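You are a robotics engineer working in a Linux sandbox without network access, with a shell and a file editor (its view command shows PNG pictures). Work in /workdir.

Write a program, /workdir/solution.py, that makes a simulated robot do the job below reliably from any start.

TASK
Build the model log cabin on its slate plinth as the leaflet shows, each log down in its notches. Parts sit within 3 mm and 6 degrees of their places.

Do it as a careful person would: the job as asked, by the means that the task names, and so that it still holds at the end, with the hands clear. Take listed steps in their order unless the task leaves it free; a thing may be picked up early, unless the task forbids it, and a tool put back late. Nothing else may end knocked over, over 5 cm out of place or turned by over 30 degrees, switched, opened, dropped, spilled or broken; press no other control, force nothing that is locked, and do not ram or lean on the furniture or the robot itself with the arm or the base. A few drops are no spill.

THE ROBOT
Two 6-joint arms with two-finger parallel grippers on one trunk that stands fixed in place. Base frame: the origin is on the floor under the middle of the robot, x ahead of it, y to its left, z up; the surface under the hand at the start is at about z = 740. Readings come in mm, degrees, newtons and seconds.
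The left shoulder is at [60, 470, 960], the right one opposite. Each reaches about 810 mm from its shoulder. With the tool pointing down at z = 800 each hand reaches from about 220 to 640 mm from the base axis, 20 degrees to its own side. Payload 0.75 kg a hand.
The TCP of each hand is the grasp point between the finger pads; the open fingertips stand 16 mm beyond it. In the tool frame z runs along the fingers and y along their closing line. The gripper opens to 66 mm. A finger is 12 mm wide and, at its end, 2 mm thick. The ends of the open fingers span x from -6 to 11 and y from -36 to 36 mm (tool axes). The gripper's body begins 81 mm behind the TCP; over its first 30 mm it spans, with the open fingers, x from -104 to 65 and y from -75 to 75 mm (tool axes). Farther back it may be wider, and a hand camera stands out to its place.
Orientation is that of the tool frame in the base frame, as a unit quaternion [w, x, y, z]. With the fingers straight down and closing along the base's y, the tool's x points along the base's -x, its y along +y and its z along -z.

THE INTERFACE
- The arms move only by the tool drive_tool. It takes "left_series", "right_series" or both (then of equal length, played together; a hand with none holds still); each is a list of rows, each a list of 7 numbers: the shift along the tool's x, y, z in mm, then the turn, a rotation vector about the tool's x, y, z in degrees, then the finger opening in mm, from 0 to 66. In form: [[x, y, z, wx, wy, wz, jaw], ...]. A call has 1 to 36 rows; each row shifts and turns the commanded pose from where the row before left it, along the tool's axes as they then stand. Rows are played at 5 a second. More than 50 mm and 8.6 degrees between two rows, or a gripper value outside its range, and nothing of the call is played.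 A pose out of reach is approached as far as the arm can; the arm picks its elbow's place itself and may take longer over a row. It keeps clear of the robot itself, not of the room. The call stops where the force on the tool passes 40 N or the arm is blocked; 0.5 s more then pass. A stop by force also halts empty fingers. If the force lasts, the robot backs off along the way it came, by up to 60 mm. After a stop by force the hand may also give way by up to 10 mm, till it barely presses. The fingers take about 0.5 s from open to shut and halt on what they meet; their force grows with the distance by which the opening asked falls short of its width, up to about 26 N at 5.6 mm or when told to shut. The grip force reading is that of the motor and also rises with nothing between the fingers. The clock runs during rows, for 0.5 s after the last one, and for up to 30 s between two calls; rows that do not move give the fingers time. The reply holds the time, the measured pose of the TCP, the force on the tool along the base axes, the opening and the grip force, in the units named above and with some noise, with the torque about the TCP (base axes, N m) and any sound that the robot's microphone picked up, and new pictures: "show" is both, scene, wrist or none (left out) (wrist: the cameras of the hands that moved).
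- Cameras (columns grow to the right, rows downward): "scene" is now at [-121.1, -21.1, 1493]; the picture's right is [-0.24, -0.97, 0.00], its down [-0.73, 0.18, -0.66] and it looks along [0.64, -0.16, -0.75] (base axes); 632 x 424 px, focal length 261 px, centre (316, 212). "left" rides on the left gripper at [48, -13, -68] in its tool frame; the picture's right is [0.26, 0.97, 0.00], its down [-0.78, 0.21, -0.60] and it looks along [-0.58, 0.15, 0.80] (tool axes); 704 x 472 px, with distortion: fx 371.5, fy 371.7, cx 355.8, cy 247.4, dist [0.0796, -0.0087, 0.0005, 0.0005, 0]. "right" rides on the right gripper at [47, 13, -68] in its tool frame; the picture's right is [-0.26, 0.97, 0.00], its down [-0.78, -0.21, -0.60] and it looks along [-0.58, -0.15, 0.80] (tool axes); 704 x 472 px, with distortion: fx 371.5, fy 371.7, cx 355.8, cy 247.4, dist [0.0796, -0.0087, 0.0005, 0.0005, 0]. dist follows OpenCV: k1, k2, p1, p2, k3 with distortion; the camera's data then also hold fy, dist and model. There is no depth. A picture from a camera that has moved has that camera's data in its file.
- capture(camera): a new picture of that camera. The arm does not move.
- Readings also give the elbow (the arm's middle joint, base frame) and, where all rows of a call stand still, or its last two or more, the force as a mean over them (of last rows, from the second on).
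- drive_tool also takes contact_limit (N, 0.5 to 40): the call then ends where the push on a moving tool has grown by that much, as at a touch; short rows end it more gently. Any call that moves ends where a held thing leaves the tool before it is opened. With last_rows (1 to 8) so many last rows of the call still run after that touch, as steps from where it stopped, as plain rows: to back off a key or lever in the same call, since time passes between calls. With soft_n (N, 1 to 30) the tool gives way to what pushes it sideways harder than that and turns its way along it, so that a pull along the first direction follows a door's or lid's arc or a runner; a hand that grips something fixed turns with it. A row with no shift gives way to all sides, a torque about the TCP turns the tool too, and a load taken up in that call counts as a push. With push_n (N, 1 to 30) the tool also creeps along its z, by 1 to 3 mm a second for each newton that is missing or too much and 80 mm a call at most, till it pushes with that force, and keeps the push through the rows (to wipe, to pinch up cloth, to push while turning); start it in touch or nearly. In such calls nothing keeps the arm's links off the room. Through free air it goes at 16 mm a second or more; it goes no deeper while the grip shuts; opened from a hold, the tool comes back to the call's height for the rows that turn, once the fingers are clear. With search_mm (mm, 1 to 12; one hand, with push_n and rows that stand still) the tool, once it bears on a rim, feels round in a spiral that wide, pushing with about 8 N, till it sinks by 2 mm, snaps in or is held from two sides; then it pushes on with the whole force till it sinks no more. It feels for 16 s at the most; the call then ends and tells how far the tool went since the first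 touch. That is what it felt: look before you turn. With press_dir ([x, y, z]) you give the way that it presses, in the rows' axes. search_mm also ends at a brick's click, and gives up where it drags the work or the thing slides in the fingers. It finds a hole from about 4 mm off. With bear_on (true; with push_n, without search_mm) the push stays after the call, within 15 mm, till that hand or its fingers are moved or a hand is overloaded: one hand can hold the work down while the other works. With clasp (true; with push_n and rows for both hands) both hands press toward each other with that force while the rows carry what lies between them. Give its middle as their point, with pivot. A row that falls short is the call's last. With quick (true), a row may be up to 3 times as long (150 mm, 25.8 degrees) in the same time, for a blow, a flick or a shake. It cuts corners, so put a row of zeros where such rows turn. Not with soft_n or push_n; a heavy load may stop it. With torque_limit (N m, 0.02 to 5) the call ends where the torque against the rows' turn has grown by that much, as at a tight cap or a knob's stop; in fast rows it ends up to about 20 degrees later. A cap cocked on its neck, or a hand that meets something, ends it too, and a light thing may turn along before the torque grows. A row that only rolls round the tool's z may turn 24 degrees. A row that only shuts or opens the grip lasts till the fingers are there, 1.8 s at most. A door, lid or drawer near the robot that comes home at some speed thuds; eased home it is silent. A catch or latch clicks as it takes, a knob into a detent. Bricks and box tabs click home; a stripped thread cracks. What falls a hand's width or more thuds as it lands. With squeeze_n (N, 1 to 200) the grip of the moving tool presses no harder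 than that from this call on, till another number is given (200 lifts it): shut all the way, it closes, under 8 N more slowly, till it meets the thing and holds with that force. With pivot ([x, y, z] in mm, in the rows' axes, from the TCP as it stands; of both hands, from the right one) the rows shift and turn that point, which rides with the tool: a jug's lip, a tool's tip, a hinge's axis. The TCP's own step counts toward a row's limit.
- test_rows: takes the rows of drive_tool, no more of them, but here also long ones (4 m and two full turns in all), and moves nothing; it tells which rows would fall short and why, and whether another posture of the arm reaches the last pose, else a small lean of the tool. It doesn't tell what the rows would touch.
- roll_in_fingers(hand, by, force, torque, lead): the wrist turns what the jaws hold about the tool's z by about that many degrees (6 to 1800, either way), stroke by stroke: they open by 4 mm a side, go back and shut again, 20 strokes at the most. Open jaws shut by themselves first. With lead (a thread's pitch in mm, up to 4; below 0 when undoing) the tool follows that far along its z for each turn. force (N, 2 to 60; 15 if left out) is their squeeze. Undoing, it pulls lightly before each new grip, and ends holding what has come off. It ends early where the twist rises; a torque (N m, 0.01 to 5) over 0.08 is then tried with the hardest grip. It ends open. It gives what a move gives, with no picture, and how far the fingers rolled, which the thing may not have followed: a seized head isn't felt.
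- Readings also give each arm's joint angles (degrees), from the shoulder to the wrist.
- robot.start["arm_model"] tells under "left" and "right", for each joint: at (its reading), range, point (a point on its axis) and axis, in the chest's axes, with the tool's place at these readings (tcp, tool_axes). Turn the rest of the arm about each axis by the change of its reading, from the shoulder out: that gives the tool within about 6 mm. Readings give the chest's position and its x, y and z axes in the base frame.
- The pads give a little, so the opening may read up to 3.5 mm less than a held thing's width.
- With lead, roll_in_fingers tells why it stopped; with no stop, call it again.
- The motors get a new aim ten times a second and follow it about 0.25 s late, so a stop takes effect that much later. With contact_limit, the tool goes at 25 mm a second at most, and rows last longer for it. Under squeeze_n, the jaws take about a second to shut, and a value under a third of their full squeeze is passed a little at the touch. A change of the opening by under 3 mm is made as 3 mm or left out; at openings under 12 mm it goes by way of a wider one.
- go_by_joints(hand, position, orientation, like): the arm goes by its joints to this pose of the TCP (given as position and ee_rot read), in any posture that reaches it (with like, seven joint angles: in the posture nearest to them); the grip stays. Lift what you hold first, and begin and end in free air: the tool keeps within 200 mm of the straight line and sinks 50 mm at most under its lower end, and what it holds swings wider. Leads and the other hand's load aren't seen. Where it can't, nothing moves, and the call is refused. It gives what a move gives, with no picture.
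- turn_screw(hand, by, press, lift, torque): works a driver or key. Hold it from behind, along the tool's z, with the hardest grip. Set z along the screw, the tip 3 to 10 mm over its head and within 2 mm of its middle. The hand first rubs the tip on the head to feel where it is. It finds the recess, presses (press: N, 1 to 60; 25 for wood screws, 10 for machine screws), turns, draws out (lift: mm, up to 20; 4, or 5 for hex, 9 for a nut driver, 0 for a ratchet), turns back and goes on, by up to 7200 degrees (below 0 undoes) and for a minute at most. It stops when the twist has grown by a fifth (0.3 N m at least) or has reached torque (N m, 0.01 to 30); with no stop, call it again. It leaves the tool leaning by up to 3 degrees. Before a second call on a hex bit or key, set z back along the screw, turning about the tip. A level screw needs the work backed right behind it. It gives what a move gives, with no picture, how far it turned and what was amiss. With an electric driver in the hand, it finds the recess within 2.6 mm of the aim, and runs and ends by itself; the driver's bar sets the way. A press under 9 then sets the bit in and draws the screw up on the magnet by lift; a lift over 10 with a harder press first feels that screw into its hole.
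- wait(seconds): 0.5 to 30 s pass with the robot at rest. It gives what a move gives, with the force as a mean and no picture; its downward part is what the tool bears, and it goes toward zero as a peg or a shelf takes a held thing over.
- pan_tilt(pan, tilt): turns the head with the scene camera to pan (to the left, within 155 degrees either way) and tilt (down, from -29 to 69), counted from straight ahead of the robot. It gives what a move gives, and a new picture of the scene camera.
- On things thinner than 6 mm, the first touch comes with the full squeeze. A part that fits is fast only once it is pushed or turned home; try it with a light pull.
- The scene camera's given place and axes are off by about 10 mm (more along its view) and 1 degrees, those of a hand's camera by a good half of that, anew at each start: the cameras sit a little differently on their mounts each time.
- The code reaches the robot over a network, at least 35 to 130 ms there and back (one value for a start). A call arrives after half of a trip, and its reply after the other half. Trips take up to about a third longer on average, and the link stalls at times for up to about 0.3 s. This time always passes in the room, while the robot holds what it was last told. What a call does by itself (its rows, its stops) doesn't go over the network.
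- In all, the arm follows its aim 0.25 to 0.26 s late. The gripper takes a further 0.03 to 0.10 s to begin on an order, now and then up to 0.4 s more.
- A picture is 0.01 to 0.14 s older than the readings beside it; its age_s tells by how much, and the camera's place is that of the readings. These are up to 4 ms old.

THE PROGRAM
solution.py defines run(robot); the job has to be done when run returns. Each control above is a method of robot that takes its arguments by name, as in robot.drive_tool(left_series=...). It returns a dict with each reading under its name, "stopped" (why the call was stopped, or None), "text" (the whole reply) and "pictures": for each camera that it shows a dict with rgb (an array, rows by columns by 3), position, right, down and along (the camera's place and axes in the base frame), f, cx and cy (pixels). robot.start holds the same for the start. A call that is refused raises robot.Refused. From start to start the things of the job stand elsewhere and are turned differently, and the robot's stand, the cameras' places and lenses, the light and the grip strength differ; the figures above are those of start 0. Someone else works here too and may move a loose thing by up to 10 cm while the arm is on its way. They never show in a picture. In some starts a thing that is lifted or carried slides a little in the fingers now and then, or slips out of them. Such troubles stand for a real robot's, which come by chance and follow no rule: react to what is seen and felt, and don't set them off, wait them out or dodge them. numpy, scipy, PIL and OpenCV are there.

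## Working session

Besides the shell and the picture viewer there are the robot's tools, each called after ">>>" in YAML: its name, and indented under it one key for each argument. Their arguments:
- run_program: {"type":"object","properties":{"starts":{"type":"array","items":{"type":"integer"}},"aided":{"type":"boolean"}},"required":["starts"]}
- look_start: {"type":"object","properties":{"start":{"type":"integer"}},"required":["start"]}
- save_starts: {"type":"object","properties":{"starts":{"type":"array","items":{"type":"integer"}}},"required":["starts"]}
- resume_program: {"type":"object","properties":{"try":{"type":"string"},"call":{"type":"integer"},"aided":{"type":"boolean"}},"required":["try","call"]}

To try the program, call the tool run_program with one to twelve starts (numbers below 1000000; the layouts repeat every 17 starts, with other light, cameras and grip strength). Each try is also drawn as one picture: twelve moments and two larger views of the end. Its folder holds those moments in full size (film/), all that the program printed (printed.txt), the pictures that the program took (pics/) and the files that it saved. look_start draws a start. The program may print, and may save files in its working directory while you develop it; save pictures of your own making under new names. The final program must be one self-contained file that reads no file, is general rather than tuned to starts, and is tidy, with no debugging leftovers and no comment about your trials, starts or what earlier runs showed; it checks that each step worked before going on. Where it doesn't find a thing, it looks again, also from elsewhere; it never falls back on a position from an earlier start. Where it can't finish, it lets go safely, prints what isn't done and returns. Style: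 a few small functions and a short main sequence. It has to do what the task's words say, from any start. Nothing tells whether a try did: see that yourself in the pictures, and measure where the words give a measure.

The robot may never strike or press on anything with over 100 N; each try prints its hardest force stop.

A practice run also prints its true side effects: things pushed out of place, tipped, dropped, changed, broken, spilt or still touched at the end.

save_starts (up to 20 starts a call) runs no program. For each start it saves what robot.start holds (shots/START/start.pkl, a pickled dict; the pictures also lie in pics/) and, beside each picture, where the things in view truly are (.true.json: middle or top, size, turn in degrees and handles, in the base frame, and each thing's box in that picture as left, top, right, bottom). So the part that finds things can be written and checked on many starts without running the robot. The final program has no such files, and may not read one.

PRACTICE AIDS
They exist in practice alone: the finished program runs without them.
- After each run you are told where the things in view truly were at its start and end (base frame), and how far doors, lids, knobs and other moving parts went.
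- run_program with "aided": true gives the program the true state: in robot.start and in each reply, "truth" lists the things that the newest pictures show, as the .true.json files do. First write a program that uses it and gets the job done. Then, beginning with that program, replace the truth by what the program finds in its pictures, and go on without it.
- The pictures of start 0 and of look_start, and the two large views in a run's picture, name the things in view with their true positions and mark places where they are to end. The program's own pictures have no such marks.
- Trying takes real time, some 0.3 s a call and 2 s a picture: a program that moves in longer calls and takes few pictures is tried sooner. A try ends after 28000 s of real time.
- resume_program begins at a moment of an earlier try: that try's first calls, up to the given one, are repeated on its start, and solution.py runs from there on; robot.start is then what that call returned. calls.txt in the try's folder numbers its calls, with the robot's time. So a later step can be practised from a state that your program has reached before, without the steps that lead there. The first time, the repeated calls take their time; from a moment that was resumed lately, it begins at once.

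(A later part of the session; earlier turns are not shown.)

```bash
cd /workdir/src; cat h_skills.py i_main.py
```

```text
# ---------------------------------------------------------------- handling the parts

SLIDING = np.array([1, 0, 1, 0, 1, 0])  # the ways in which a part can shift and turn between the fingers
PEG = 8  # a part that goes deeper than this into its seat fits it closely


def lag(owed, step, gone):
    """How far the aim has run ahead since the tool last followed it freely."""
    return 0 if gone > max(.6 * step, .8) else max(owed + step - gone, 0)


def steer(arm, goal, way, stride, within=np.inf, point=PAD, press=12):
    """Creeps along the way, in steps that shrink to the stride, till a point of the tool is at the goal and that nearly
    in line, or till the aim has run press mm ahead. Returns how far the tool stays short."""
    (ahead, off), owed = arm.to_go(goal, way, point), 0
    for _ in range(20):
        if owed > press or ahead < .25 * stride + .3 and norm(off[:3]) < within:
            break
        step, before = np.clip(ahead, 0, max(stride, .35 * ahead)), ahead
        arm.creep(step * way, off, point)
        ahead, off = arm.to_go(goal, way, point)
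        owed, within = lag(owed, step, before - ahead), within * (1.12 if step < 1 else 1)
        P('    creep %.1f -> %.1f owed %.1f' % (step, ahead, owed), off) ##
    return ahead


def withdraw(arm, way, distance, slowly=10, aside=0):
    """Moves away, slowly and straight for the first mm."""
    start = arm.pose
    arm.take_up_slack(way)
    steer(arm, pose(slowly * way) @ start, way, 3)
    if steer(arm, pose(distance * way + aside) @ start, way, distance / 2, press=20) > 20:
        raise Failed(f'the {arm.name} hand does not come free')


def sink(arm, target, touch):
    """Lowers the load till it is just above the target, or the aim runs touch mm ahead of it. A peg that catches on the
    rim feels round in a spiral till it goes in, and then keeps to that line; other parts would drag the cabin along,
    and stop."""
    entry, point, goal = arm.load.kind.entry, arm.hold[:3, 3], target @ inv(arm.hold)
    arm.take_up_slack(-Z)
    steer(arm, raised(goal, entry + 7), -Z, 3, 1.2, point)
    ahead, owed, caught, aside, inside = arm.to_go(goal, -Z, point)[0], 0, 0, 0 * X, entry < PEG
    for _ in range(90):
        limit = touch if ahead < entry + 2.5 else 8
        caught = caught + 1 if owed > limit else caught * (entry > PEG)
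        if ahead < 1.8 or caught > (2 if entry < PEG else 40) or owed > limit and ahead < entry / 4:
            break
        if owed > limit and not inside:
            aside = rot(140 * caught ** .5 * Z) @ X * .35 * (caught - 1) ** .5
        step, before = np.clip(limit + .5 - owed, .1, 1.4), ahead
        arm.creep(-step * Z, arm.to_go(pose(aside) @ goal, -Z, point)[1], point)
        ahead, off = arm.to_go(goal, -Z, point)
        owed = lag(owed, step, before - ahead)
        if ahead < entry - 4 and not inside:
            aside, inside = -off[:3], True
        P('    sink %.1f -> %.1f owed %.1f caught %d' % (step, ahead, owed, caught), off, aside[:2], Rec.last[arm.name + '_wrist_force']) ##
    P('  SUNK %.1f caught %d' % (ahead, caught), arm.to_go(goal, -Z, point)[1]) ##


def slid(hold, slide):
    return nudge(pose(PAD), slide * SLIDING) @ pose(-PAD) @ hold


def grasp(arm, part, grip, tool, T):
    """Goes in along the fingers to the part, which is at T, shuts them, and checks that they hold it."""
    goal, width = T @ tool, part.kind.widths[grip]
    arm.take_up_slack(goal[:3, 2])
    steer(arm, back(goal, 20), goal[:3, 2], 8, 1.5)
    if steer(arm, goal, goal[:3, 2], 3, press=7) < 7.5:
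        arm.set_jaw(0)
    P('  gap', arm.gap, width) ##
    if not -4.5 < arm.gap - width < 3:
        let_go(arm, max(arm.gap, width + 8), 60)
        raise Failed(f'the fingers missed the {part.kind.name}')
    usual, holds = inv(part.kind.tools[0, grip]), inv(arm.pose) @ T @ part.kind.alike
    hold = holds[apart(part.kind, holds, usual).argmin()]
    arm.load, arm.grip, arm.hold = part, grip, slid(usual, offset(hold @ inv(usual) @ pose(PAD), pose(PAD)))


def let_go(arm, jaw, distance):
    arm.load = None
    arm.set_jaw(jaw)
    withdraw(arm, -arm.pose[:3, 2], distance)


def refit_load(arm, views, things, tries, unsure=()):
    """Finds from the views how the load sits in the fingers, also trying whether it has slid. An unsure view's own
    place is fitted along with it."""
    part, tool, fits = arm.load, views[0].tool, []
    unknowns = {part: doubt([5, .3, 3, 1, 4, .6], tool[:3, :3])} | {view: doubt([2.5] * 3 + [.5] * 3 + [.2]) for view in unsure}
    while len(fits) < tries and (len(fits) < 4 or max(f[0] for f in fits) < SEEN):
        part.T = tool @ slid(arm.hold, RANDOM.normal(0, [6, 0, 3, 0, 10, 0]) * bool(fits))
        for view in unsure:
            view.error = np.zeros(7)
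        share = fit(views, things, unknowns, [(14, 8), (6, 4), (3, 2), (1.2,)], [part])[part]
        fits.append((share - apart(part.kind, part.T, tool @ arm.hold) / 250, part.T, views[-1].error))
    share, part.T, views[-1].error = max(fits, key=lambda f: f[0])
    P('  hold %.2f %.2f' % (fits[0][0], share), offset(inv(tool) @ part.T, arm.hold), *(v.error for v in unsure), 'call', Rec.n) ##
    if share < GLIMPSED:
        raise Failed(f'the {part.kind.name} does not show in the hand')
    arm.hold = inv(tool) @ part.T


def pick(bench, parts, seat):
    """Picks one of these parts up; returns the arm that holds it."""
    for _ in range(4):
        part, arm, grip, tool = plan_pick(bench, parts, seat)
        bench.travel(arm, arm.solve(back(part.T @ tool, 60)))
        before = part.T
        share = try_sides(part, [bench.snap(arm)], bench.things, 8, LEVEL)
        P('  seen %.2f' % share, offset(part.T, before), 'call', Rec.n) ##
        if share < GLIMPSED:
            break
        if apart(part.kind, part.T @ part.kind.alike, before).min() < 6:
            grasp(arm, part, grip, tool, part.T)
            withdraw(arm, Z, 50, part.kind.entry + 4)
            return arm
        bench.travel(arm, arm.home)
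    raise Failed(f'the {part.kind.name} is not where it was')


def hand_over(bench, giver, worth):
    """Passes the part to the other hand; returns that arm."""
    taker, part = bench.other(giver), giver.load
    posture, grip, tool = plan_pass(bench, giver, worth)
    bench.travel(giver, posture)
    taker.jaw = part.kind.widths[grip] + 20
    bench.travel(taker, taker.solve(back(part.T @ tool, 90)))
    taker.move([taker.solve(back(part.T @ tool, 55))])
    own, facing = bench.snap(giver), bench.snap(taker)
    reckoned = facing.T
    refit_load(giver, [own, facing], bench.things, 20, [facing])
    grasp(taker, part, grip, tool, reckoned @ inv(facing.T) @ part.T)
    let_go(giver, giver.gap + 20, 80)
    bench.travel(giver, giver.home)
    return taker


def rise(kind, T, seat):
    """How far the highest corner stands above its place."""
    return (apply(T, kind.corners) - apply(seat, kind.corners))[:, 2].max()


def bearing_seat(bench, step):
    """The step's seat as the parts that bear it now stand, with the play in the notches used to bring it home."""
    kind, seat, bearers = STEPS[step].kind, bench.seat(step), STEPS[step].bearers
    drifts = [bench.built[s].T @ inv(bench.seat(s)) for s in bearers]
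    if len(drifts) < 2:
        return drifts[0] @ seat if drifts else seat
    spots = apply(seat, np.clip(apply(inv(seat), [bench.seat(s)[:3, 3] for s in bearers]), kind.low, kind.high))
    moves, levers = np.array([apply(*pair) for pair in zip(drifts, spots)]) - spots, spots - spots.mean(0)
    drift = LEVEL * np.r_[moves.mean(0), np.degrees(np.cross(levers, moves).sum(0)) / (levers ** 2).sum()]
    return nudge(seat, drift - np.clip(drift, -.4, .4))


def take_aim(bench, step, twin, side_view, tries):
    """From the carrying hand's own view and the other's from the side, finds how the part sits in the fingers, and
    where its seat and its place in the leaflet are as that arm reckons."""
    arm = bench.other(side_view.arm)
    view = bench.snap(arm)
    reckoned, views = view.T, {view: doubt([1.2, 1.2, 1, .25, .25, .3, .2]), side_view: doubt([5, 5, 5, 1, 1, 1, .2])}
    share = fit([side_view], bench.things, {side_view: views[side_view]}, [(14, 8), (6, 4), (3, 2)], [bench.plinth])[bench.plinth]
    if share < GLIMPSED:
        raise Failed('the plinth is not where it was')
    parts = {part: doubt(.5 * LEVEL) for part in bench.built.values()}
    fit(views, bench.things, views | parts, [(5, 3), (3, 2), (1.2,)], bench.cabin)
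    P('  cabin %.2f' % share, view.error[:6], side_view.error[:6]) ##
    shift = reckoned @ inv(view.T)
    side_view.error[:6] = offset(shift @ side_view.T, side_view.arm.camera(side_view.q, side_view.arm.error))
    refit_load(arm, [view, side_view], bench.things, tries)
    seats = shift @ np.array([bearing_seat(bench, step), bench.seat(step)]) @ twin
    P('  aim: vs nominal', offset(arm.hold, inv(arm.load.kind.tools[0, arm.grip])), 'seat', inplinth(bench, seats[0], seats[1]), 'part', inplinth(bench, arm.load.T, seats[1]), 'rise %.1f' % rise(arm.load.kind, arm.load.T, seats[0])) ##
    return seats


def place(bench, arm, step):
    """Lowers the held part into its seat. Once it is seen to be in, it is brought to its very place, just short of
    bearing there, which also draws the cabin straight, and let go. The door comes in from the front."""
    part, kind, seat, other = arm.load, arm.load.kind, bench.seat(step), bench.other(arm)
    width, front = kind.widths[arm.grip], -bench.plinth.T[:3, 1] * (kind is DOOR)
    twin = kind.alike[seating(bench, arm, part, seat @ kind.alike @ inv(arm.hold), width).argmin()]
    bench.travel(arm, arm.solve(pose(10 * front) @ raised(seat @ twin, kind.entry + 36) @ inv(arm.hold)))
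    sights = np.vstack([apply(t.T, t.kind.skin[0][:40]) for t in (part, bench.plinth)])
    sides = [s * arm.pose[:3, 1] + .4 * Z + .6 * front for s in (1, -1)]
    for side_view in bench.look(sights, (230, 270, 320, 380), sides, [other]):
        P('  watch', other.q, arm.pose[:3, :3].T @ (side_view.T[:3, 3] - part.middle)) ##
        for touch in (2.3, 3.5, 4.7):
            seat, _ = take_aim(bench, step, twin, side_view, 20)
            try:
                sink(arm, seat, touch)
                seat, true_place = take_aim(bench, step, twin, bench.snap(other), 1)
                if rise(kind, part.T, seat) < 3 + kind.entry / 7:
                    steer(arm, raised(true_place, .8) @ inv(arm.hold), -Z, 1, .4, press=2)
                    P('  STRAIGHTENED', inplinth(bench, part.T, true_place)) ##
                    let_go(arm, width + 16, 45 + kind.entry)
                    part.T = part.T @ inv(twin)
                    return
            finally:
                if arm.load:
                    withdraw(arm, Z, 36, kind.entry + 2, 10 * front)
            side_view = bench.snap(other)
    raise Failed(f'the {kind.name} does not go in')


def put_down(bench, arm):
    """Lays the held part on a free spot of the table."""
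    kind, n = arm.load.kind, 3000
    R = rot(RANDOM.uniform(0, 360, (n, 1)) * Z) @ RANDOM.choice(kind.rests, n) @ RANDOM.choice(kind.alike, n)[:, :3, :3]
    spots = RANDOM.uniform((270, -400, FLOORS[2]), (520, 400, FLOORS[2]), (n, 3)) + bench.plinth.T[1, 3] * Y
    tools = pose(spots - (R[:, 2] @ kind.corners.T).min(1)[:, None] * Z, R) @ inv(arm.hold)
    cost = strain(arm.solve(np.array([tools, raised(tools, 40)]))).max(0) + 6 * (1 + tools[:, 2, 2])
    k = np.argsort(cost)[:400]
    gaps = bench.gaps(arm, arm.solve(tools[k]), arm.gap + 16, True)
    tool = tools[k[np.argmin(cost[k] + crowding(gaps).sum(1) + np.maximum(30 - gaps, 0).sum(1) / 3)]]
    bench.travel(arm, arm.solve(raised(tool, 40)))
    arm.take_up_slack(-Z)
    steer(arm, tool, -Z, 8)
    steer(arm, raised(tool, -20), -Z, 3, press=7)
    let_go(arm, arm.gap + 16, 45)


# ---------------------------------------------------------------- the job

TOLERANCE = 2.9


def get_ready(bench):
    """Brings both arms home and finds how their cameras sit and tint."""
    for arm in bench.arms[::-1]:
        arm.jaw = 30.
        arm.move([arm.home])
        arm.resync()
        fit_mount(bench.snap(arm))


def inspect(bench, step, limit):
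    """Looks at a built part, and at its fellow in the course, from three sides; strikes off what is out of place by
    more than the limit. Tells whether all is well."""
    steps = [s for s in bench.built if STEPS[s].kind is STEPS[step].kind and STEPS[s].bearers == STEPS[step].bearers]
    middle, size = np.mean([bench.built[s].middle for s in steps], 0), STEPS[step].kind.size
    views = [view for bearing in ((-150, -90, -30) if STEPS[step].kind is DOOR else (-150, -30, 90))
             for view in bench.look(middle, 130 + .6 * size, bench.plinth.T[:3, :3] @ side(bearing, 35))]
    unknowns = ({part: doubt([.7, .7, .2, .15, .15, .5]) for part in bench.built.values()}
                | {bench.built[s]: doubt(3 * FREE) for s in steps} | {bench.plinth: doubt([.3, .3, .3, .12, .12, .1])}
                | {view: doubt([1, 1, 1, .3, .3, .3, .2]) for view in views})
    shares = fit(views, bench.things, unknowns, [(6, 4), (3, 2), (1.2,)], bench.cabin)
    if shares[bench.plinth] < GLIMPSED:
        raise Failed('the plinth is not where it was')
    for s in steps:
        part, ideal = bench.built[s], Thing(STEPS[s].kind, bench.seat(s))
        P('INSPECT', s, part.kind.name, '%.2f %.2f' % (shares[part], shares[bench.plinth]), offset(inv(bench.plinth.T) @ part.T, STEPS[s].seat), 'off %.1f rise %.1f' % (norm(part.middle - ideal.middle), rise(part.kind, part.T, ideal.T)), 'call', Rec.n) ##
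        if shares[part] < SEEN - .15 or norm(part.middle - ideal.middle) > limit or rise(part.kind, part.T, ideal.T) > 2.8:
            del bench.built[s]
    P('  ALL', ' '.join('%.1f' % norm(t.middle - Thing(t.kind, bench.seat(s)).middle) for s, t in sorted(bench.built.items())), 'tilt', np.degrees(bench.plinth.T[:2, 2]), 'z %.1f' % bench.plinth.T[2, 3]) ##
    return all(s in bench.built for s in steps)


def build(bench, step, limit):
    """Fetches the step's part, unless a hand holds it already, and sets it in its place. It goes through the other
    hand where that gives a better grip, or where this grip has failed."""
    kind, seat = STEPS[step].kind, bench.seat(step)
    P('STEP', step, kind.name, 'call', Rec.n, 'time', Rec.time, 'cpu %.0f' % time.process_time(), time.strftime('%X')) ##
    holder = next((arm for arm in bench.arms if arm.load), None)
    arm, distrust = (holder, 7 * bench.setbacks) if holder else (pick(bench, clear_site(bench, kind), seat), 0)
    part = arm.load
    direct, onward = prospects(bench, part, seat)
    for _ in range(3):
        cost = seating(bench, arm, part, seat @ kind.alike @ inv(arm.hold), kind.widths[arm.grip]).min()
        P('  seating %.1f direct %.1f onward %.1f' % (cost, direct[arm][arm.grip], onward[arm][arm.grip])) ##
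        if cost + distrust <= onward[arm][arm.grip]:
            break
        taker = bench.other(arm)
        arm, distrust = hand_over(bench, arm, np.minimum(direct[taker], onward[taker])), 0
    place(bench, arm, step)
    bench.built[step] = part
    if not inspect(bench, step, limit):
        raise Failed(f'a {kind.name} is out of place')
    bench.go_home()


def clear_site(bench, kind):
    """Takes away what has strayed onto the cabin; returns the parts of this kind to choose from."""
    strays = sorted((t for t in bench.loose if norm((t.middle - bench.plinth.T[:3, 3])[:2]) < 90), key=lambda t: t.middle[2])
    while strays and [t.kind for t in strays] != [kind]:
        put_down(bench, pick(bench, strays[-1:], strays.pop().T))
    parts = strays or [t for t in bench.loose if t.kind is kind]
    if not parts:
        raise Failed(f'no {kind.name} is to be seen')
    return parts


def stand_back(bench):
    """Brings both arms home from wherever they stopped, the empty hands first."""
    for arm in sorted(bench.arms, key=lambda arm: bool(arm.load)):
        with suppress(Failed, bench.robot.Refused):
            arm.set_jaw(0 if arm.load else arm.gap + 8)
        if not arm.at_home and bench.leeway(arm, arm.q).min() < 14:
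            ways = np.array([Z, Z if arm.load else -arm.pose[:3, 2]])
            leeway = bench.leeway(arm, arm.solve(pose(ways[:, None] * np.arange(5, 50, 10)[:, None]) @ arm.pose))
            with suppress(Failed, bench.robot.Refused):
                withdraw(arm, ways[np.minimum(leeway, 14).sum((1, 2)).argmax()], 45)
        with suppress(Failed, bench.robot.Refused):
            arm.resync()
        with suppress(Failed, bench.robot.Refused):
            bench.travel(arm, arm.home)


def review(bench):
    """Inspects every part that nothing rests on, and what lay under those that are struck off; tells whether all is well."""
    count, done = len(bench.built), set()
    while steps := set(bench.built).difference(done, *(STEPS[s].bearers for s in bench.built)):
        inspect(bench, max(steps), TOLERANCE)
        done.add(max(steps))
    return len(bench.built) == count


def recover(bench):
    """Gets back to a known state. A part that is still held stays in the hand for two more tries."""
    loaded = [arm for arm in bench.arms if arm.load]
    if not (loaded and bench.setbacks % 3):
        for arm in loaded:
            put_down(bench, arm)
        views = check_plinth(bench)
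        review(bench)
        survey(bench, views)


def assemble(bench):
    """Builds step by step, and starts afresh from what there is after each trouble."""
    while len(bench.troubles) < 20 and bench.setbacks < 7:
        try:
            if bench.troubles:
                stand_back(bench)
            if not bench.things:
                get_ready(bench)
                survey(bench, take_bearings(bench))
            elif bench.troubles:
                recover(bench)
            while len(bench.built) < len(STEPS):
                checkpoint(bench) ##
                first_go = max(bench.troubles, default=-2) < len(bench.built) - 1
                build(bench, min(set(range(len(STEPS))) - set(bench.built)), TOLERANCE - .5 * first_go)
            if review(bench):
                return
            raise Failed('a part has come out of place')
        except (Failed, ValueError, bench.robot.Refused) as trouble:
            P('TROUBLE', trouble, 'call', Rec.n, '' if isinstance(trouble, Failed) else traceback.format_exc()) ##
            print(f'Trouble: {trouble}')
            bench.troubles.append(len(bench.built))
            if len(bench.troubles) >= TROUBLES or bench.setbacks >= 4: return ##


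def finish(bench):
    """Lays down what is still held, clears the hands and tells what is left to do."""
    stand_back(bench)
    for arm in bench.arms:
        if arm.load:
            with suppress(Failed, bench.robot.Refused):
                put_down(bench, arm)
            stand_back(bench)
    left = [step.kind.name for k, step in enumerate(STEPS) if k not in bench.built]
    print('Not in place: ' + ', '.join(left) if left else 'The cabin is built.')
    P('END', left, 'call', Rec.n) ##


def run(robot):
    robot = Rec(robot) ##
    bench = Bench(robot)
    assemble(bench)
    finish(bench)
```

```bash
cd /workdir/src; cat a_geometry.py c_arm.py e_bench.py
```

```text
"""Builds the model log cabin from the parts on the table, guided by the hand cameras. Units: mm and degrees."""
import itertools
from collections import namedtuple
from contextlib import suppress
from functools import cache, cached_property, reduce

import cv2
import numpy as np
from numpy.linalg import inv, norm
from scipy.linalg import block_diag
from scipy.spatial import ConvexHull
from scipy.spatial.distance import cdist
from scipy.spatial.transform import Rotation

X, Y, Z = np.eye(3)


class Failed(Exception):
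    """A step did not work."""


# ---------------------------------------------------------------- geometry

def unit(v):
    return v / np.maximum(norm(v, axis=-1, keepdims=True), 1e-9)


def rot(v):
    return Rotation.from_rotvec(np.radians(v).reshape(-1, 3)).as_matrix().reshape(np.shape(v) + (3,))


def pose(p=(0, 0, 0), R=np.eye(3)):
    T = np.zeros(np.broadcast_shapes(np.shape(p)[:-1], R.shape[:-2]) + (4, 4))
    T[..., :3, :3], T[..., :3, 3], T[..., 3, 3] = R, p, 1
    return T


def turn(v):
    return pose(R=rot(v))


def apply(T, p):
    return np.asarray(p) @ np.swapaxes(T[..., :3, :3], -1, -2) + (T[..., None, :3, 3] if np.ndim(p) > 1 else T[..., :3, 3])


def nudge(T, d):
    """T shifted by d[:3] and turned by d[3:6] about its own origin."""
    return pose(T[..., :3, 3] + d[..., :3], rot(d[..., 3:6]) @ T[..., :3, :3])


def offset(A, B):
    """The nudge that takes B to A."""
    R = A[..., :3, :3] @ np.swapaxes(B[..., :3, :3], -1, -2)
    return np.concatenate([A[..., :3, 3] - B[..., :3, 3], Rotation.from_matrix(R).as_rotvec(degrees=True)], -1)


def meet(eye, rays, height):
    """Where rays from the eye come down to a height."""
    return eye + rays * ((height - eye[2]) / np.minimum(rays[..., 2], -1e-3))[..., None]


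# ---------------------------------------------------------------- the arms

LOWEST, HIGHEST = np.array([-170, -60, 18, -165, 12, -168]), np.array([170, 76, 160, 165, 120, 168])
SAG = np.array([0, 1.1, .2, 0, 0, 0])  # how far a joint hangs behind its aim
SLACK = np.array([.6, 1.3, .7, .3, .3, .3])  # how far a joint's aim must turn back before the joint follows
BODY = np.array([(x, y, -99, 23) for x in (-20, 20) for y in range(-58, 59, 29)]
                + [(50, -8, -76, 24), (50, 8, -76, 24), (-50, 0, -112, 35), (-78, 0, -108, 35), (-70, 0, -140, 35),
                   (0, 0, -135, 48), (0, 0, -170, 48), (0, 0, -205, 45)])


def hand_balls(gap):
    """Balls (x, y, z, radius) in the tool frame that cover the hand."""
    balls = []
    for back in (1.2, 4, 8, 13, 20, 29, 40, 54, 70, 86):
        radius, half = min(1.05 + .215 * back, 14), max(8.5, 5.5 + .282 * back)
        balls += [(2.6 - .04 * back + x * (half - .8 * radius), y * (gap / 2 + radius), 16 - back, radius)
                  for x in (-1, 0, 1) for y in (-1, 1)]
    return np.vstack([balls, BODY])


def strain(q):
    """What a posture costs: more near full stretch or a straight wrist, infinite beyond the joints' ranges."""
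    cost = (np.maximum(55 - q[..., 2], 0) / 15) ** 2 + (np.maximum(30 - q[..., 4], 0) / 15) ** 2 + (q[..., 5] / 160) ** 6
    return np.where(((q > LOWEST) & (q < HIGHEST)).all(-1), cost, np.inf)


class Arm:
    """One arm. q holds the joint angles as read and aim as commanded; error is what the pictures have taught about
    the arm's base, the zeros of its joints and the camera's mount."""

    def __init__(self, robot, name):
        self.robot, self.name = robot, name
        model = robot.start['arm_model'][name]
        points = np.vstack([np.array(model['point'])[[1, 3, 5]], model['tcp']])
        self.shoulder = points[0] + robot.start['chest position']
        self.lengths = norm(np.diff(points, axis=0), axis=1)
        self.error, self.jaw = np.zeros(18), 66.
        self.load = self.grip = self.hold = None
        self.read(robot.start)
        self.aim = self.q
        self.mount = inv(self.pose) @ camera_pose(robot.start['pictures'][name])
        self.colours, self.balance = [], None
        self.home = self.ik(pose((340, .68 * self.shoulder[1], 980), rot(180 * Y)))

    def elbow_and_wrist(self, q):
        a = np.radians(q)[..., None]
        out = np.cos(a[..., 0, :]) * X + np.sin(a[..., 0, :]) * Y
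        upper, fore = (np.sin(t) * out + np.cos(t) * Z for t in (a[..., 1, :], a[..., 1, :] + a[..., 2, :]))
        elbow = self.shoulder + self.lengths[0] * upper
        return elbow, elbow + self.lengths[1] * fore

    def fk(self, q):
        wrist = rot(q[..., 3:4] * X) @ rot(q[..., 4:5] * Y) @ rot(q[..., 5:] * X)
        R = rot(q[..., :1] * Z) @ rot((q[..., 1:2] + q[..., 2:3] - 90) * Y) @ wrist @ rot(90 * Y)
        return pose(self.elbow_and_wrist(q)[1] + self.lengths[2] * R[..., 2], R)

    def ik(self, T):
        upper, fore, hand = self.lengths
        w = T[..., :3, 3] - hand * T[..., :3, 2] - self.shoulder
        bend = np.arccos(np.clip(((w ** 2).sum(-1) - upper ** 2 - fore ** 2) / (2 * upper * fore), -1, 1))
        lean = np.arctan2(norm(w[..., :2], axis=-1), w[..., 2]) - np.arctan2(fore * np.sin(bend), upper + fore * np.cos(bend))
        q = np.degrees(np.stack([np.arctan2(w[..., 1], w[..., 0]), lean, bend], -1))
        R = rot((90 - q[..., 1:2] - q[..., 2:]) * Y) @ rot(-q[..., :1] * Z) @ T[..., :3, :3] @ rot(-90 * Y)
        wrist = [np.arctan2(R[..., 1, 0], -R[..., 2, 0]), np.arccos(np.clip(R[..., 0, 0], -1, 1)),
                 np.arctan2(R[..., 0, 1], R[..., 0, 2])]
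        return np.concatenate([q, np.degrees(np.stack(wrist, -1))], -1)

    def base(self, error):
        return nudge(pose(self.shoulder), error) @ pose(-self.shoulder)

    def camera(self, q, error):
        return self.base(error) @ self.fk(q + error[..., 6:12]) @ nudge(np.eye(4), error[..., 12:]) @ self.mount

    def tool(self, q):
        """Where the tool truly is at these readings."""
        return self.base(self.error) @ self.fk(q + self.error[6:12])

    def solve(self, T):
        """The readings at which the tool truly is at T."""
        return self.ik(inv(self.base(self.error)) @ T) - self.error[6:12]

    @property
    def eye(self):
        return nudge(np.eye(4), self.error[12:]) @ self.mount

    @property
    def pose(self):
        return self.tool(self.q)

    @property
    def at_home(self):
        return norm(self.q - self.home) < 6

    def balls(self, q, gap, loaded=False):
        """Centres, for each posture, and radii of balls that cover the hand, the forearm and maybe the load."""
        hand = hand_balls(gap)
        if loaded and self.load:
            hand = np.vstack([hand, np.c_[apply(self.hold, self.load.kind.skin[0][:150]), np.full(150, 2)]])
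        forearm = np.linspace(*self.elbow_and_wrist(q), 7, axis=-2)[..., 1:-1, :]
        return np.concatenate([apply(self.tool(q), hand[:, :3]), forearm], -2), np.r_[hand[:, 3], [40] * 5]

    def read(self, reply):
        facing = Rotation.from_quat(np.roll(reply[self.name + '_ee_rot'], -1)).as_matrix()
        self.q = self.ik(pose(reply[self.name + '_position'], facing))
        self.gap = reply[self.name + '_finger_gap']
        if self.load:
            self.load.T = self.pose @ self.hold

    def ramp(self, postures, stride=45):
        """Steps, each short enough for one row, from the first of these postures through the others."""
        path = []
        for a, b in itertools.pairwise(postures):
            T = self.fk(np.linspace(a, b, 11))
            shift, swing = 10 * norm(offset(T[1:], T[:-1]).reshape(-1, 2, 3), axis=2).max(0)
            path += list(np.linspace(a, b, 2 + int(max(shift, 5.5 * swing, 4 * np.abs(b - a).max()) / stride))[1:])

    def rows(self, path):
        T = self.fk(np.array([self.aim, *path]))
        steps = offset(inv(T[:-1]) @ T[1:], np.eye(4)).round(5)
        return {self.name + '_series': np.c_[steps, np.full(len(path), self.jaw)].tolist()}

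    def play(self, aims, stride=45):
        """Drives through these aims, and checks that nothing stopped the arm and that the load is still held."""
        path = self.ramp([self.aim, *aims], stride)
        for first in range(0, len(path), 36):
            leg = path[first:first + 36]
            reply = self.robot.drive_tool(**self.rows(leg))
            self.read(reply)
            self.aim = self.q - SAG if reply['stopped'] else leg[-1]
            if reply['stopped']: P('STOPPED', reply['text']) ##
            if self.load and self.gap < self.load.kind.widths[self.grip] / 3:
                self.load = None
                raise Failed(f'the {self.name} hand lost its part')
            if reply['stopped']:
                raise Failed(f'the {self.name} arm stopped: {reply["stopped"]}')

    def move(self, postures):
        """Goes through these postures, allowing for sag and friction."""
        path = self.ramp([self.q, *postures], 40)
        aims = path - SAG + SLACK / 2 * np.tanh(5 * np.diff([self.q, *path], axis=0))
        self.play([*aims, aims[-1]])

    def set_jaw(self, gap):
        self.jaw = float(np.clip(gap, 0, 66))
        self.play([self.aim] * 2)

    def resync(self):
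        """Makes sure that the robot's aim is the one reckoned here, which a stop leaves in doubt."""
        T = self.fk(self.aim)
        self.read(self.robot.go_by_joints(hand=self.name, position=T[:3, 3].tolist(),
                                          orientation=np.roll(Rotation.from_matrix(T[:3, :3]).as_quat(), 1).tolist()))

    def allows(self, postures):
        """Whether the robot would go through these postures without meeting itself."""
        path = self.ramp([self.aim, *postures])
        return not any('fall short' in key for key in self.robot.test_rows(**self.rows(path[::-len(path) // 30][::-1])))

    def to_go(self, goal, way, point):
        """How far a point of the tool has yet to go along the way, and the nudge that would bring it into line."""
        off = offset(goal @ pose(point), self.pose @ pose(point))
        return off[:3] @ way, off - np.r_[(off[:3] @ way) * way, 0, 0, 0]

    def take_up_slack(self, way):
        """Turns the aims of the big joints till each one that a move along the way needs has begun to follow."""
        onward = (self.solve(pose(way) @ self.pose) - self.q) * [1, 1, 1, 0, 0, 0]
        behind = np.sign(onward) * (np.abs(onward) > .06)
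        for _ in range(12):
            if not behind.any():
                break
            step, before = .2 * SLACK + np.maximum(behind * (self.q - SAG - self.aim), 0), self.q
            self.play([self.aim + step * behind])
            P('    slack', behind[:3], self.aim - self.q, self.pose[:3, 3]) ##
            behind *= behind * (self.q - before) < .4 * step

    def creep(self, step, off, point):
        """One short step that also makes up for a part of the nudge off. Friction holds the big joints back, so
        small errors are left to the wrist."""
        aim = self.tool(self.aim) @ pose(point)
        lever, axis = aim[:3, 3] - self.elbow_and_wrist(self.aim)[1], aim[:3, 2]
        spin = (off[3:] @ axis) * axis
        tilt = unit(off[3:] - spin) * max(norm(off[3:] - spin) - .6, 0)
        lean = .7 * np.degrees(np.cross(lever, off[:3])) / (lever @ lever)
        mend = .75 * off if norm(off[:3]) > 2.2 else .45 * np.r_[off[:3], spin + tilt + lean]
        self.play([self.solve(nudge(pose(step) @ aim, mend) @ pose(-point))], 8)


# ---------------------------------------------------------------- the bench: what is known, and moving about in it

ROOM = [Thing(Shape([(WOOD, box(2000, 2000, (0, TABLE)))]), np.eye(4)),
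        Thing(Shape([(MASK, box((-400, 152), 800, (0, 835))),
                     *((MASK, lathe(r, (835, z)) + (60, y, 0)) for y in (470, -470) for r, z in ((104, 846), (66, 915)))]), np.eye(4))]
KEEP_OFF = Thing(Shape([(MASK, box((-400, 178), 800, (0, 828))),  # where the robot lets no hand go, by its readings
                        *((MASK, lathe(113, (0, 865)) + (60, y, 0)) for y in (470, -470))]), np.eye(4))
UNSEEN = Thing(Shape([(MASK, box(2000, 2000, (0, 880))), (MASK, box((560, 2000), 2000, (0, 1030)))]), np.eye(4))
SITE = Shape([(MASK, box(120, (-107, 83), (0, 185)))])  # the room that the finished cabin takes
GAZES = [(lean, rot(rot(way * Z) @ (lean * X)) @ rot(spin * Z) @ rot(180 * Y)) for spin in range(0, 360, 30)
         for lean, way in [(0, 0), *itertools.product((20, 40, 60, 80), range(0, 360, 30))]]


class Bench:
    """The two arms and the things known to be on the table; built maps the steps done to their parts, and troubles tells
    for each trouble how many steps were done by then."""

    def __init__(self, robot):
        self.robot, self.arms = robot, [Arm(robot, 'right'), Arm(robot, 'left')]
        self.things, self.built, self.room, self.troubles = [], {}, [*ROOM, UNSEEN], []

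    def other(self, arm):
        return self.arms[arm is self.arms[0]]

    def all(self, kind):
        return [thing for thing in self.things if thing.kind is kind]

    @property
    def plinth(self):
        return self.all(PLINTH)[0]

    @property
    def cabin(self):
        return [self.plinth, *self.built.values()]

    @property
    def loose(self):
        return [thing for thing in self.things if thing.kind.grips and thing not in self.built.values()]

    @property
    def setbacks(self):
        return self.troubles.count(len(self.built))

    def seat(self, step):
        return self.plinth.T @ STEPS[step].seat

    def on_site(self, thing):
        return Thing(SITE, self.plinth.T).distance([thing.middle])[0] < 0

    def gaps(self, arm, q, jaw, loaded=False, things=None):
        """For each posture, how far the arm stays from each thing."""
        hand, balls = hand_balls(jaw), arm.balls(q, jaw, loaded)
        gaps = [thing.clearance(*balls) for thing in (things or self.things) + self.room if thing is not arm.load]
        return np.stack([*gaps, KEEP_OFF.clearance(apply(arm.fk(q), hand[:, :3]), hand[:, 3])], -1)

    def leeway(self, arm, q):
        """For each posture, how far the arm and its load stay from each thing and from the other arm."""
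        other = self.other(arm)
        aside = between(*arm.balls(q, arm.gap, True), *other.balls(other.q, other.gap, True))
        return np.concatenate([self.gaps(arm, q, max(arm.gap, arm.jaw), True), aside[..., None]], -1)

    def route(self, arm, goal):
        """Postures that lead to the goal with room to spare: as low as may be, or else by some detour."""
        up, ends, tried = np.array([0, -1, 0, 0, 1, 0]), np.array([arm.q, goal]), []
        detours = [np.linspace(*ends, 3) + RANDOM.uniform(0, 20, (3, 1)) * up + RANDOM.normal(0, [[5], [15], [5]], (3, 6))
                   for _ in range(60)]
        need = np.minimum(14, self.leeway(arm, ends).min(0) - 1)
        for way in [ends + rise * up for rise in (0, 5, 10, 16, 24, 34)] + detours:
            way = [*np.clip(way, LOWEST - 4, HIGHEST + 4), goal]
            tried.append((self.leeway(arm, arm.ramp([arm.q, *way], 18)).min(0), way))
            if (tried[-1][0] > need).all():
                break
        leeway, way = max(tried, key=lambda t: min(t[0] - need))
        if len(tried) > 6 or leeway.min() < 8: P('  route', arm.name, len(tried), 'leeway %.1f need %.1f short %.1f' % (leeway.min(), need.min(), max(need - leeway))) ##
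        if (leeway < np.minimum(need - 2, 2)).any():
            raise Failed(f'there is no clear way for the {arm.name} arm')
        return way

    def travel(self, arm, goal):
        """Moves an arm to a posture; the other one goes home first if it is in the way."""
        other = self.other(arm)
        near = between(*arm.balls(np.linspace(arm.q, goal, 8), 66), *other.balls(other.q, 66)).min() < 90
        if near and not other.load and not other.at_home:
            other.move(self.route(other, other.home))
        arm.move(self.route(arm, goal))

    def go_home(self):
        for arm in self.arms:
            if not arm.at_home:
                self.travel(arm, arm.home)

    def snap(self, arm):
        picture = self.robot.capture(camera=arm.name)['pictures'][arm.name]
        if len(arm.colours) < 6:
            arm.colours.append(cv2.blur(picture['rgb'].astype(np.float32), (5, 5))[::5, ::5])
            arm.balance = white_balance(np.vstack(arm.colours))
        note(self) ##
        return View(picture, arm, self.other(arm))

    def viewpoint(self, arm, target, distance, side):
        """The cost and posture of the best look at the target points from that far, as nearly as may be from that side."""
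        leans, turns = map(np.array, zip(*GAZES))
        sight_line, other, points = arm.eye[:3, :3] @ unit(np.array([0, -.27, 1])), self.other(arm), np.atleast_2d(target)
        tools = pose(points.mean(0) - turns @ (arm.eye[:3, 3] + distance * sight_line), turns)
        q, (x, y, z) = arm.solve(tools), apply(inv(tools @ arm.eye), points).T
        hidden = (np.abs(y) > .6 * z) | (np.abs(x) > np.where(y < -.1 * z, .9 * z, .33 * z + .4 * y))
        cost = (strain(q) / 2 + (leans / 35) ** 2 + np.abs(q - arm.q).max(1) / 300 + distance / 40 + 4 * bool(arm.load)
                + 25 * (1 + turns @ sight_line @ unit(side)) + 20 * hidden.mean(0))
        k = np.argsort(cost)[:120]
        cost[k] += 100 * (self.gaps(arm, q[k], 66, True).min(1) < 16)
        cost[k] += 100 * bool(other.load) * (between(*arm.balls(q[k], 66), *other.balls(other.q, 66, True)) < 50)
        return cost[k].min(), q[k[cost[k].argmin()]]

    def look(self, target, distances, sides, arms=None):
        """A list with one view of the target, from the best of these distances and sides; empty if no arm gets there."""
        options = itertools.product(arms or self.arms, np.atleast_1d(distances), np.atleast_2d(sides))
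        (cost, q), arm = min(((self.viewpoint(arm, target, *rest), arm) for arm, *rest in options), key=lambda o: o[0][0])
        if cost > 100:
            return []
        arm.jaw = arm.jaw if arm.load else 66.
        self.travel(arm, q)
        return [self.snap(arm)]


def between(centres, radii, other_centres, other_radii):
    """The least distance between two sets of balls; the first may be a stack of sets."""
    d = cdist(centres.reshape(-1, 3), other_centres) - other_radii
    return (d.min(1).reshape(centres.shape[:-1]) - radii).min(-1)


def side(bearing, slant=22):
    return rot(bearing * Z) @ rot(slant * Y) @ Z
```

```bash
cd /workdir/src; cat x_rec.py build.py ed.py; cat ../dev/off.py; cat ../dev/score.py; ls ../runs | tail -20
```

```text
import pickle, time, os, traceback
cv2.setNumThreads(1)
np.set_printoptions(suppress=True, linewidth=200, precision=2)
_OUT = None
TROUBLES = 9
def P(*a):
    global _OUT
    _OUT = _OUT or open('out.txt', 'w')
    print(*a, file=_OUT, flush=True)
class Rec:
    n = time = 0
    def __init__(s, robot):
        s.r = robot; s.start = robot.start; s.Refused = robot.Refused; s.f = open('rec.pkl', 'wb'); s.put('start', {}, s.start)
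    def put(s, name, k, r):
        r = dict(r); r['pictures'] = {c: dict(p, rgb=cv2.imencode('.png', p['rgb'])[1]) for c, p in r.get('pictures', {}).items()}
        if name == 'capture':
            os.makedirs('st', exist_ok=True); pickle.dump(r.pop('pictures')[k['camera']] | dict(name=k['camera']), open('st/%d.pic' % Rec.n, 'wb'))
        pickle.dump((name, k, r), s.f); s.f.flush()
    def __getattr__(s, name):
        def call(**k):
            r = getattr(s.r, name)(**k); Rec.n += 1; Rec.last = r; Rec.time = r.get('time', Rec.time); s.put(name, k, r); return r
        return call
NAMED = {k.name: k for k in KINDS + list(STANDS.values())}
FIXED = dict(r0=ROOM[0], r1=ROOM[1], unseen=UNSEEN, site=SITE)
class Pk(pickle.Pickler):
    def persistent_id(s, o):
        if isinstance(o, Kind): return o.name
        if isinstance(o, Rec): return 'robot'
        if o is ROOM: return 'room'
        if isinstance(o, list) and o and getattr(o[0], 'ndim', 0) == 3: return 'colours'
        if isinstance(o, (Thing, Shape)) and o in FIXED.values(): return next(k for k in FIXED if FIXED[k] is o)
        if isinstance(o, type) and o.__name__ in ('Bench', 'Arm', 'Thing', 'View'): return o.__name__
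def checkpoint(bench):
    Pk(open('bench_%d.pkl' % Rec.n, 'wb')).dump(bench)
def note(bench):
    os.makedirs('st', exist_ok=True); Pk(open('st/%d.pkl' % Rec.n, 'wb')).dump(bench)
def restore(path, robot):
    u = type('U', (pickle.Unpickler,), dict(persistent_load=lambda s, k: (NAMED | FIXED | dict(colours=[0] * 6, robot=robot, room=ROOM, Bench=Bench, Arm=Arm, Thing=Thing, View=View))[k]))
    return u(open(path, 'rb')).load()
def inplinth(bench, A, B):
    return offset(inv(bench.plinth.T) @ A, inv(bench.plinth.T) @ B)
_run = run
def run(robot):
    try: _run(robot)
    except Exception: P('CRASH', traceback.format_exc())
"""build.py [final | extra files...]: concatenates the sources; lines ending in ## are dev-only."""
import sys,glob,os
os.chdir(os.path.dirname(os.path.abspath(__file__)))
s=''.join(open(f).read() for f in sorted(glob.glob('[a-w]_*.py')))
if sys.argv[1:]==['final']:
    s=''.join(l for l in s.splitlines(True) if not l.rstrip().endswith('##'))
elif sys.argv[1:2]==['resume']:
    s+=open('x_rec.py').read()+'''
def run(robot):
    Rec.n = %s
    bench = restore('/workdir/runs/%s/bench_%s.pkl', Rec(robot)); bench.troubles = []
    assemble(bench)
'''%(sys.argv[3],sys.argv[2],sys.argv[3])+''.join(open(f).read() for f in sys.argv[4:])
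else:
    s+=''.join(open(f).read() for f in ['x_rec.py']+sys.argv[1:])
compile(s,'solution.py','exec');open('../solution.py','w').write(s);print(s.count('\n'),'lines')
import os;os.chdir('/workdir/src')
def sub(f,a,b,n=1):
    s=open(f).read();assert s.count(a)>=1,(f,a);open(f,'w').write(s.replace(a,b) if n==0 else s.replace(a,b,n))
def cut(f,a,b,new):
    s=open(f).read();i=s.index(a);j=s.index(b,i) if b else len(s);open(f,'w').write(s[:i]+new+s[j:])
import sys,pickle,json,types,time;sys.path.insert(0,'/workdir')
import solution as S
from solution import *
from vw import grid
S.P=print
def records(run):
    f=open(f'/workdir/runs/{run}/rec.pkl','rb')
    while True:
        try: name,k,r=pickle.load(f)
        except EOFError: return
        for p in r.get('pictures',{}).values(): p['rgb']=cv2.imdecode(p['rgb'],1)
        yield name,k,r
def truth(n):
    return [({'cabin plinth':PLINTH,'long log':LONG,'short log':SHORT,'gable':GABLE}[x['name']],np.array(x['centre']),x['yaw']) for x in json.load(open(f'/workdir/shots/{n%17}/pics/000_scene.true.json'))['things']]
def draw(v,things,k=1):
    im=cv2.resize(np.clip(v.rgb[:,:,::-1]*1.15,0,255).astype(np.uint8),None,fx=k,fy=k,interpolation=cv2.INTER_CUBIC);sc=v.scene(things)
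    for t in sc:
        p,o,a,b=v.outline(t,sc)
        for uv,m,m2 in zip(v.pixels(p),a,b): cv2.circle(im,tuple(np.round(((uv+.5)*k-.5)*8).astype(int).tolist()),6,(0,255,0) if m!=m2 else (255,128,0),-1,cv2.LINE_AA,3)
    return im
def pics(run):
    return {i:r['pictures'][k['camera']] for i,(n,k,r) in enumerate(records(run)) if n=='capture'}
import glob,os
def rebuild(run,calls,at=None):
    """views at these calls from the checkpoints"""
    cps=sorted(int(f.split('_')[-1][:-4]) for f in glob.glob(f'/workdir/runs/{run}/bench_*.pkl'));B={};out={}
    f=open(f'/workdir/runs/{run}/rec.pkl','rb')
    for i in range(max(calls)+1):
        n,k,r=pickle.load(f)
        if 'left_ee_rot' in r: last=r
        if i in calls and n=='capture':
            c=at or max([c for c in cps if c<i] or cps[:1])
            if c not in B: B[c]=restore(f'/workdir/runs/{run}/bench_{c}.pkl',None)
            b=B[c];[a.read(last) for a in b.arms];a=b.arms[k['camera']=='left'];p=r['pictures'][a.name];p['rgb']=cv2.imdecode(p['rgb'],1)
            out[i]=b,View(p,a,b.other(a))
    return out

def view_at(run,n):
    b=restore(f'/workdir/runs/{run}/st/{n}.pkl',None);p=pickle.load(open(f'/workdir/runs/{run}/st/{n}.pic','rb'));p['rgb']=cv2.imdecode(p['rgb'],1)
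    a=b.arms[p['name']=='left'];return b,View(p,a,b.other(a))
def shots(run): return sorted(int(os.path.basename(f)[:-4]) for f in glob.glob(f'/workdir/runs/{run}/st/*.pic'))
import functools
@functools.cache
def new_balance(run,name):
    C=[]
    for n in shots(run):
        p=pickle.load(open(f'/workdir/runs/{run}/st/{n}.pic','rb'))
        if p['name']==name: C.append(cv2.blur(cv2.imdecode(p['rgb'],1).astype(np.float32),(5,5))[::5,::5])
        if len(C)==6: break
    return white_balance(np.vstack(C))
def view_at(run,n):
    b=restore(f'/workdir/runs/{run}/st/{n}.pkl',None);p=pickle.load(open(f'/workdir/runs/{run}/st/{n}.pic','rb'));p['rgb']=cv2.imdecode(p['rgb'],1)
    a=b.arms[p['name']=='left']
    if shots(run)[0]<10: a.balance=new_balance(run,a.name)
    return b,View(p,a,b.other(a))
"""score.py RUNPREFIX: summary per run: troubles, my final estimates, true errors (aided)"""
import sys,re,glob,pickle,numpy as np
def truth_errors(d):
    try: f=open(d+'/rec.pkl','rb')
    except OSError: return ''
    T=[]
    try:
        while True:
            n,k,r=pickle.load(f)
            if n=='capture' and 'truth' in r: T.append(r['truth'])
    except Exception: pass
    if not T: return ''
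    seats={}
    for c in range(1,7):
        for j,s in enumerate((1,-1)): seats[2*c-2+j]=('short log',58*s,0,756.65+10*c,90) if c%2 else ('long log',0,40.15*s,756.65+10*c,0)
    seats|={12:('door',0,-58.7,786,0),13:('gable',58,0,840,90),14:('gable',-58,0,840,90),15:('long log',0,0,851.6,0),16:('roof',0,0,858,0),17:('chimney',52,0,900.3,0),18:('flag',-97.1,-84.4,823,None)}
    out={}
    for t in T:
        p=[x for x in t if 'plinth' in x['name']]
        if not p: continue
        p=p[0];a=np.radians(p['yaw']);R=np.array([[np.cos(a),np.sin(a),0],[-np.sin(a),np.cos(a),0],[0,0,1]])
        for s,(name,x,y,z,yaw) in seats.items():
            for o in t:
                if name in o['name']:
                    e=R@(np.array(o['centre'])-[*p['centre'][:2],0])-[x,y+12.3,z]
                    if np.linalg.norm(e)<9: out[s]=(np.linalg.norm(e),0 if yaw is None else abs((o['yaw']-p['yaw']-yaw+45)%90-45),o['tilt'],e)
    return 'TRUE '+' '.join('%.1f'%out[s][0] if s in out else '-' for s in range(19))+' | yaw<=%d tilt<=%d'%(max(o[1] for o in out.values()),max(min(o[2],abs(180-o[2])) for o in out.values())) if out else ''
for d in sorted(glob.glob('/workdir/runs/%s*'%sys.argv[1]),key=lambda s:(s.split('_')[0],int(s.split('start')[-1]))):
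    L=open(d+'/out.txt').read().splitlines();off={};step=-1;tr=[];retry=[];sunk=0
    for l in L:
        if l.startswith('STEP'): step=int(l.split()[1]);sunk=0
        if l.startswith('INSPECT'): off[int(l.split()[1])]=float(re.search(r'off (\S+)',l)[1])
        if l.startswith('TROUBLE'): tr.append('%d:%s'%(step,l[8:].replace('the ','').strip()[:70]))
        if 'SUNK' in l:
            sunk+=1
            if sunk>1: retry.append(step)
    print(d.split('/')[-1],'L%d'%(int(d.split('start')[-1])%17),L[-1][:60],'| retries',retry,'| straightened',sum('STRAIGHT' in l for l in L),'| passes',sum(l.startswith('pass') for l in L))
    print('   MINE',' '.join('%.1f'%off[s] if s in off else '-' for s in range(19)))
    t=truth_errors(d)
    if t: print('  ',t)
    if tr: print('  ',' ; '.join(tr))
031_start145
031_start156
032_start136
032_start143
032_start145
032_start156
032_start23
032_start27
032_start29
032_start32
032_start33
033_start35
033_start36
033_start38
033_start39
033_start40
033_start45
033_start47
033_start48
033_start57
```

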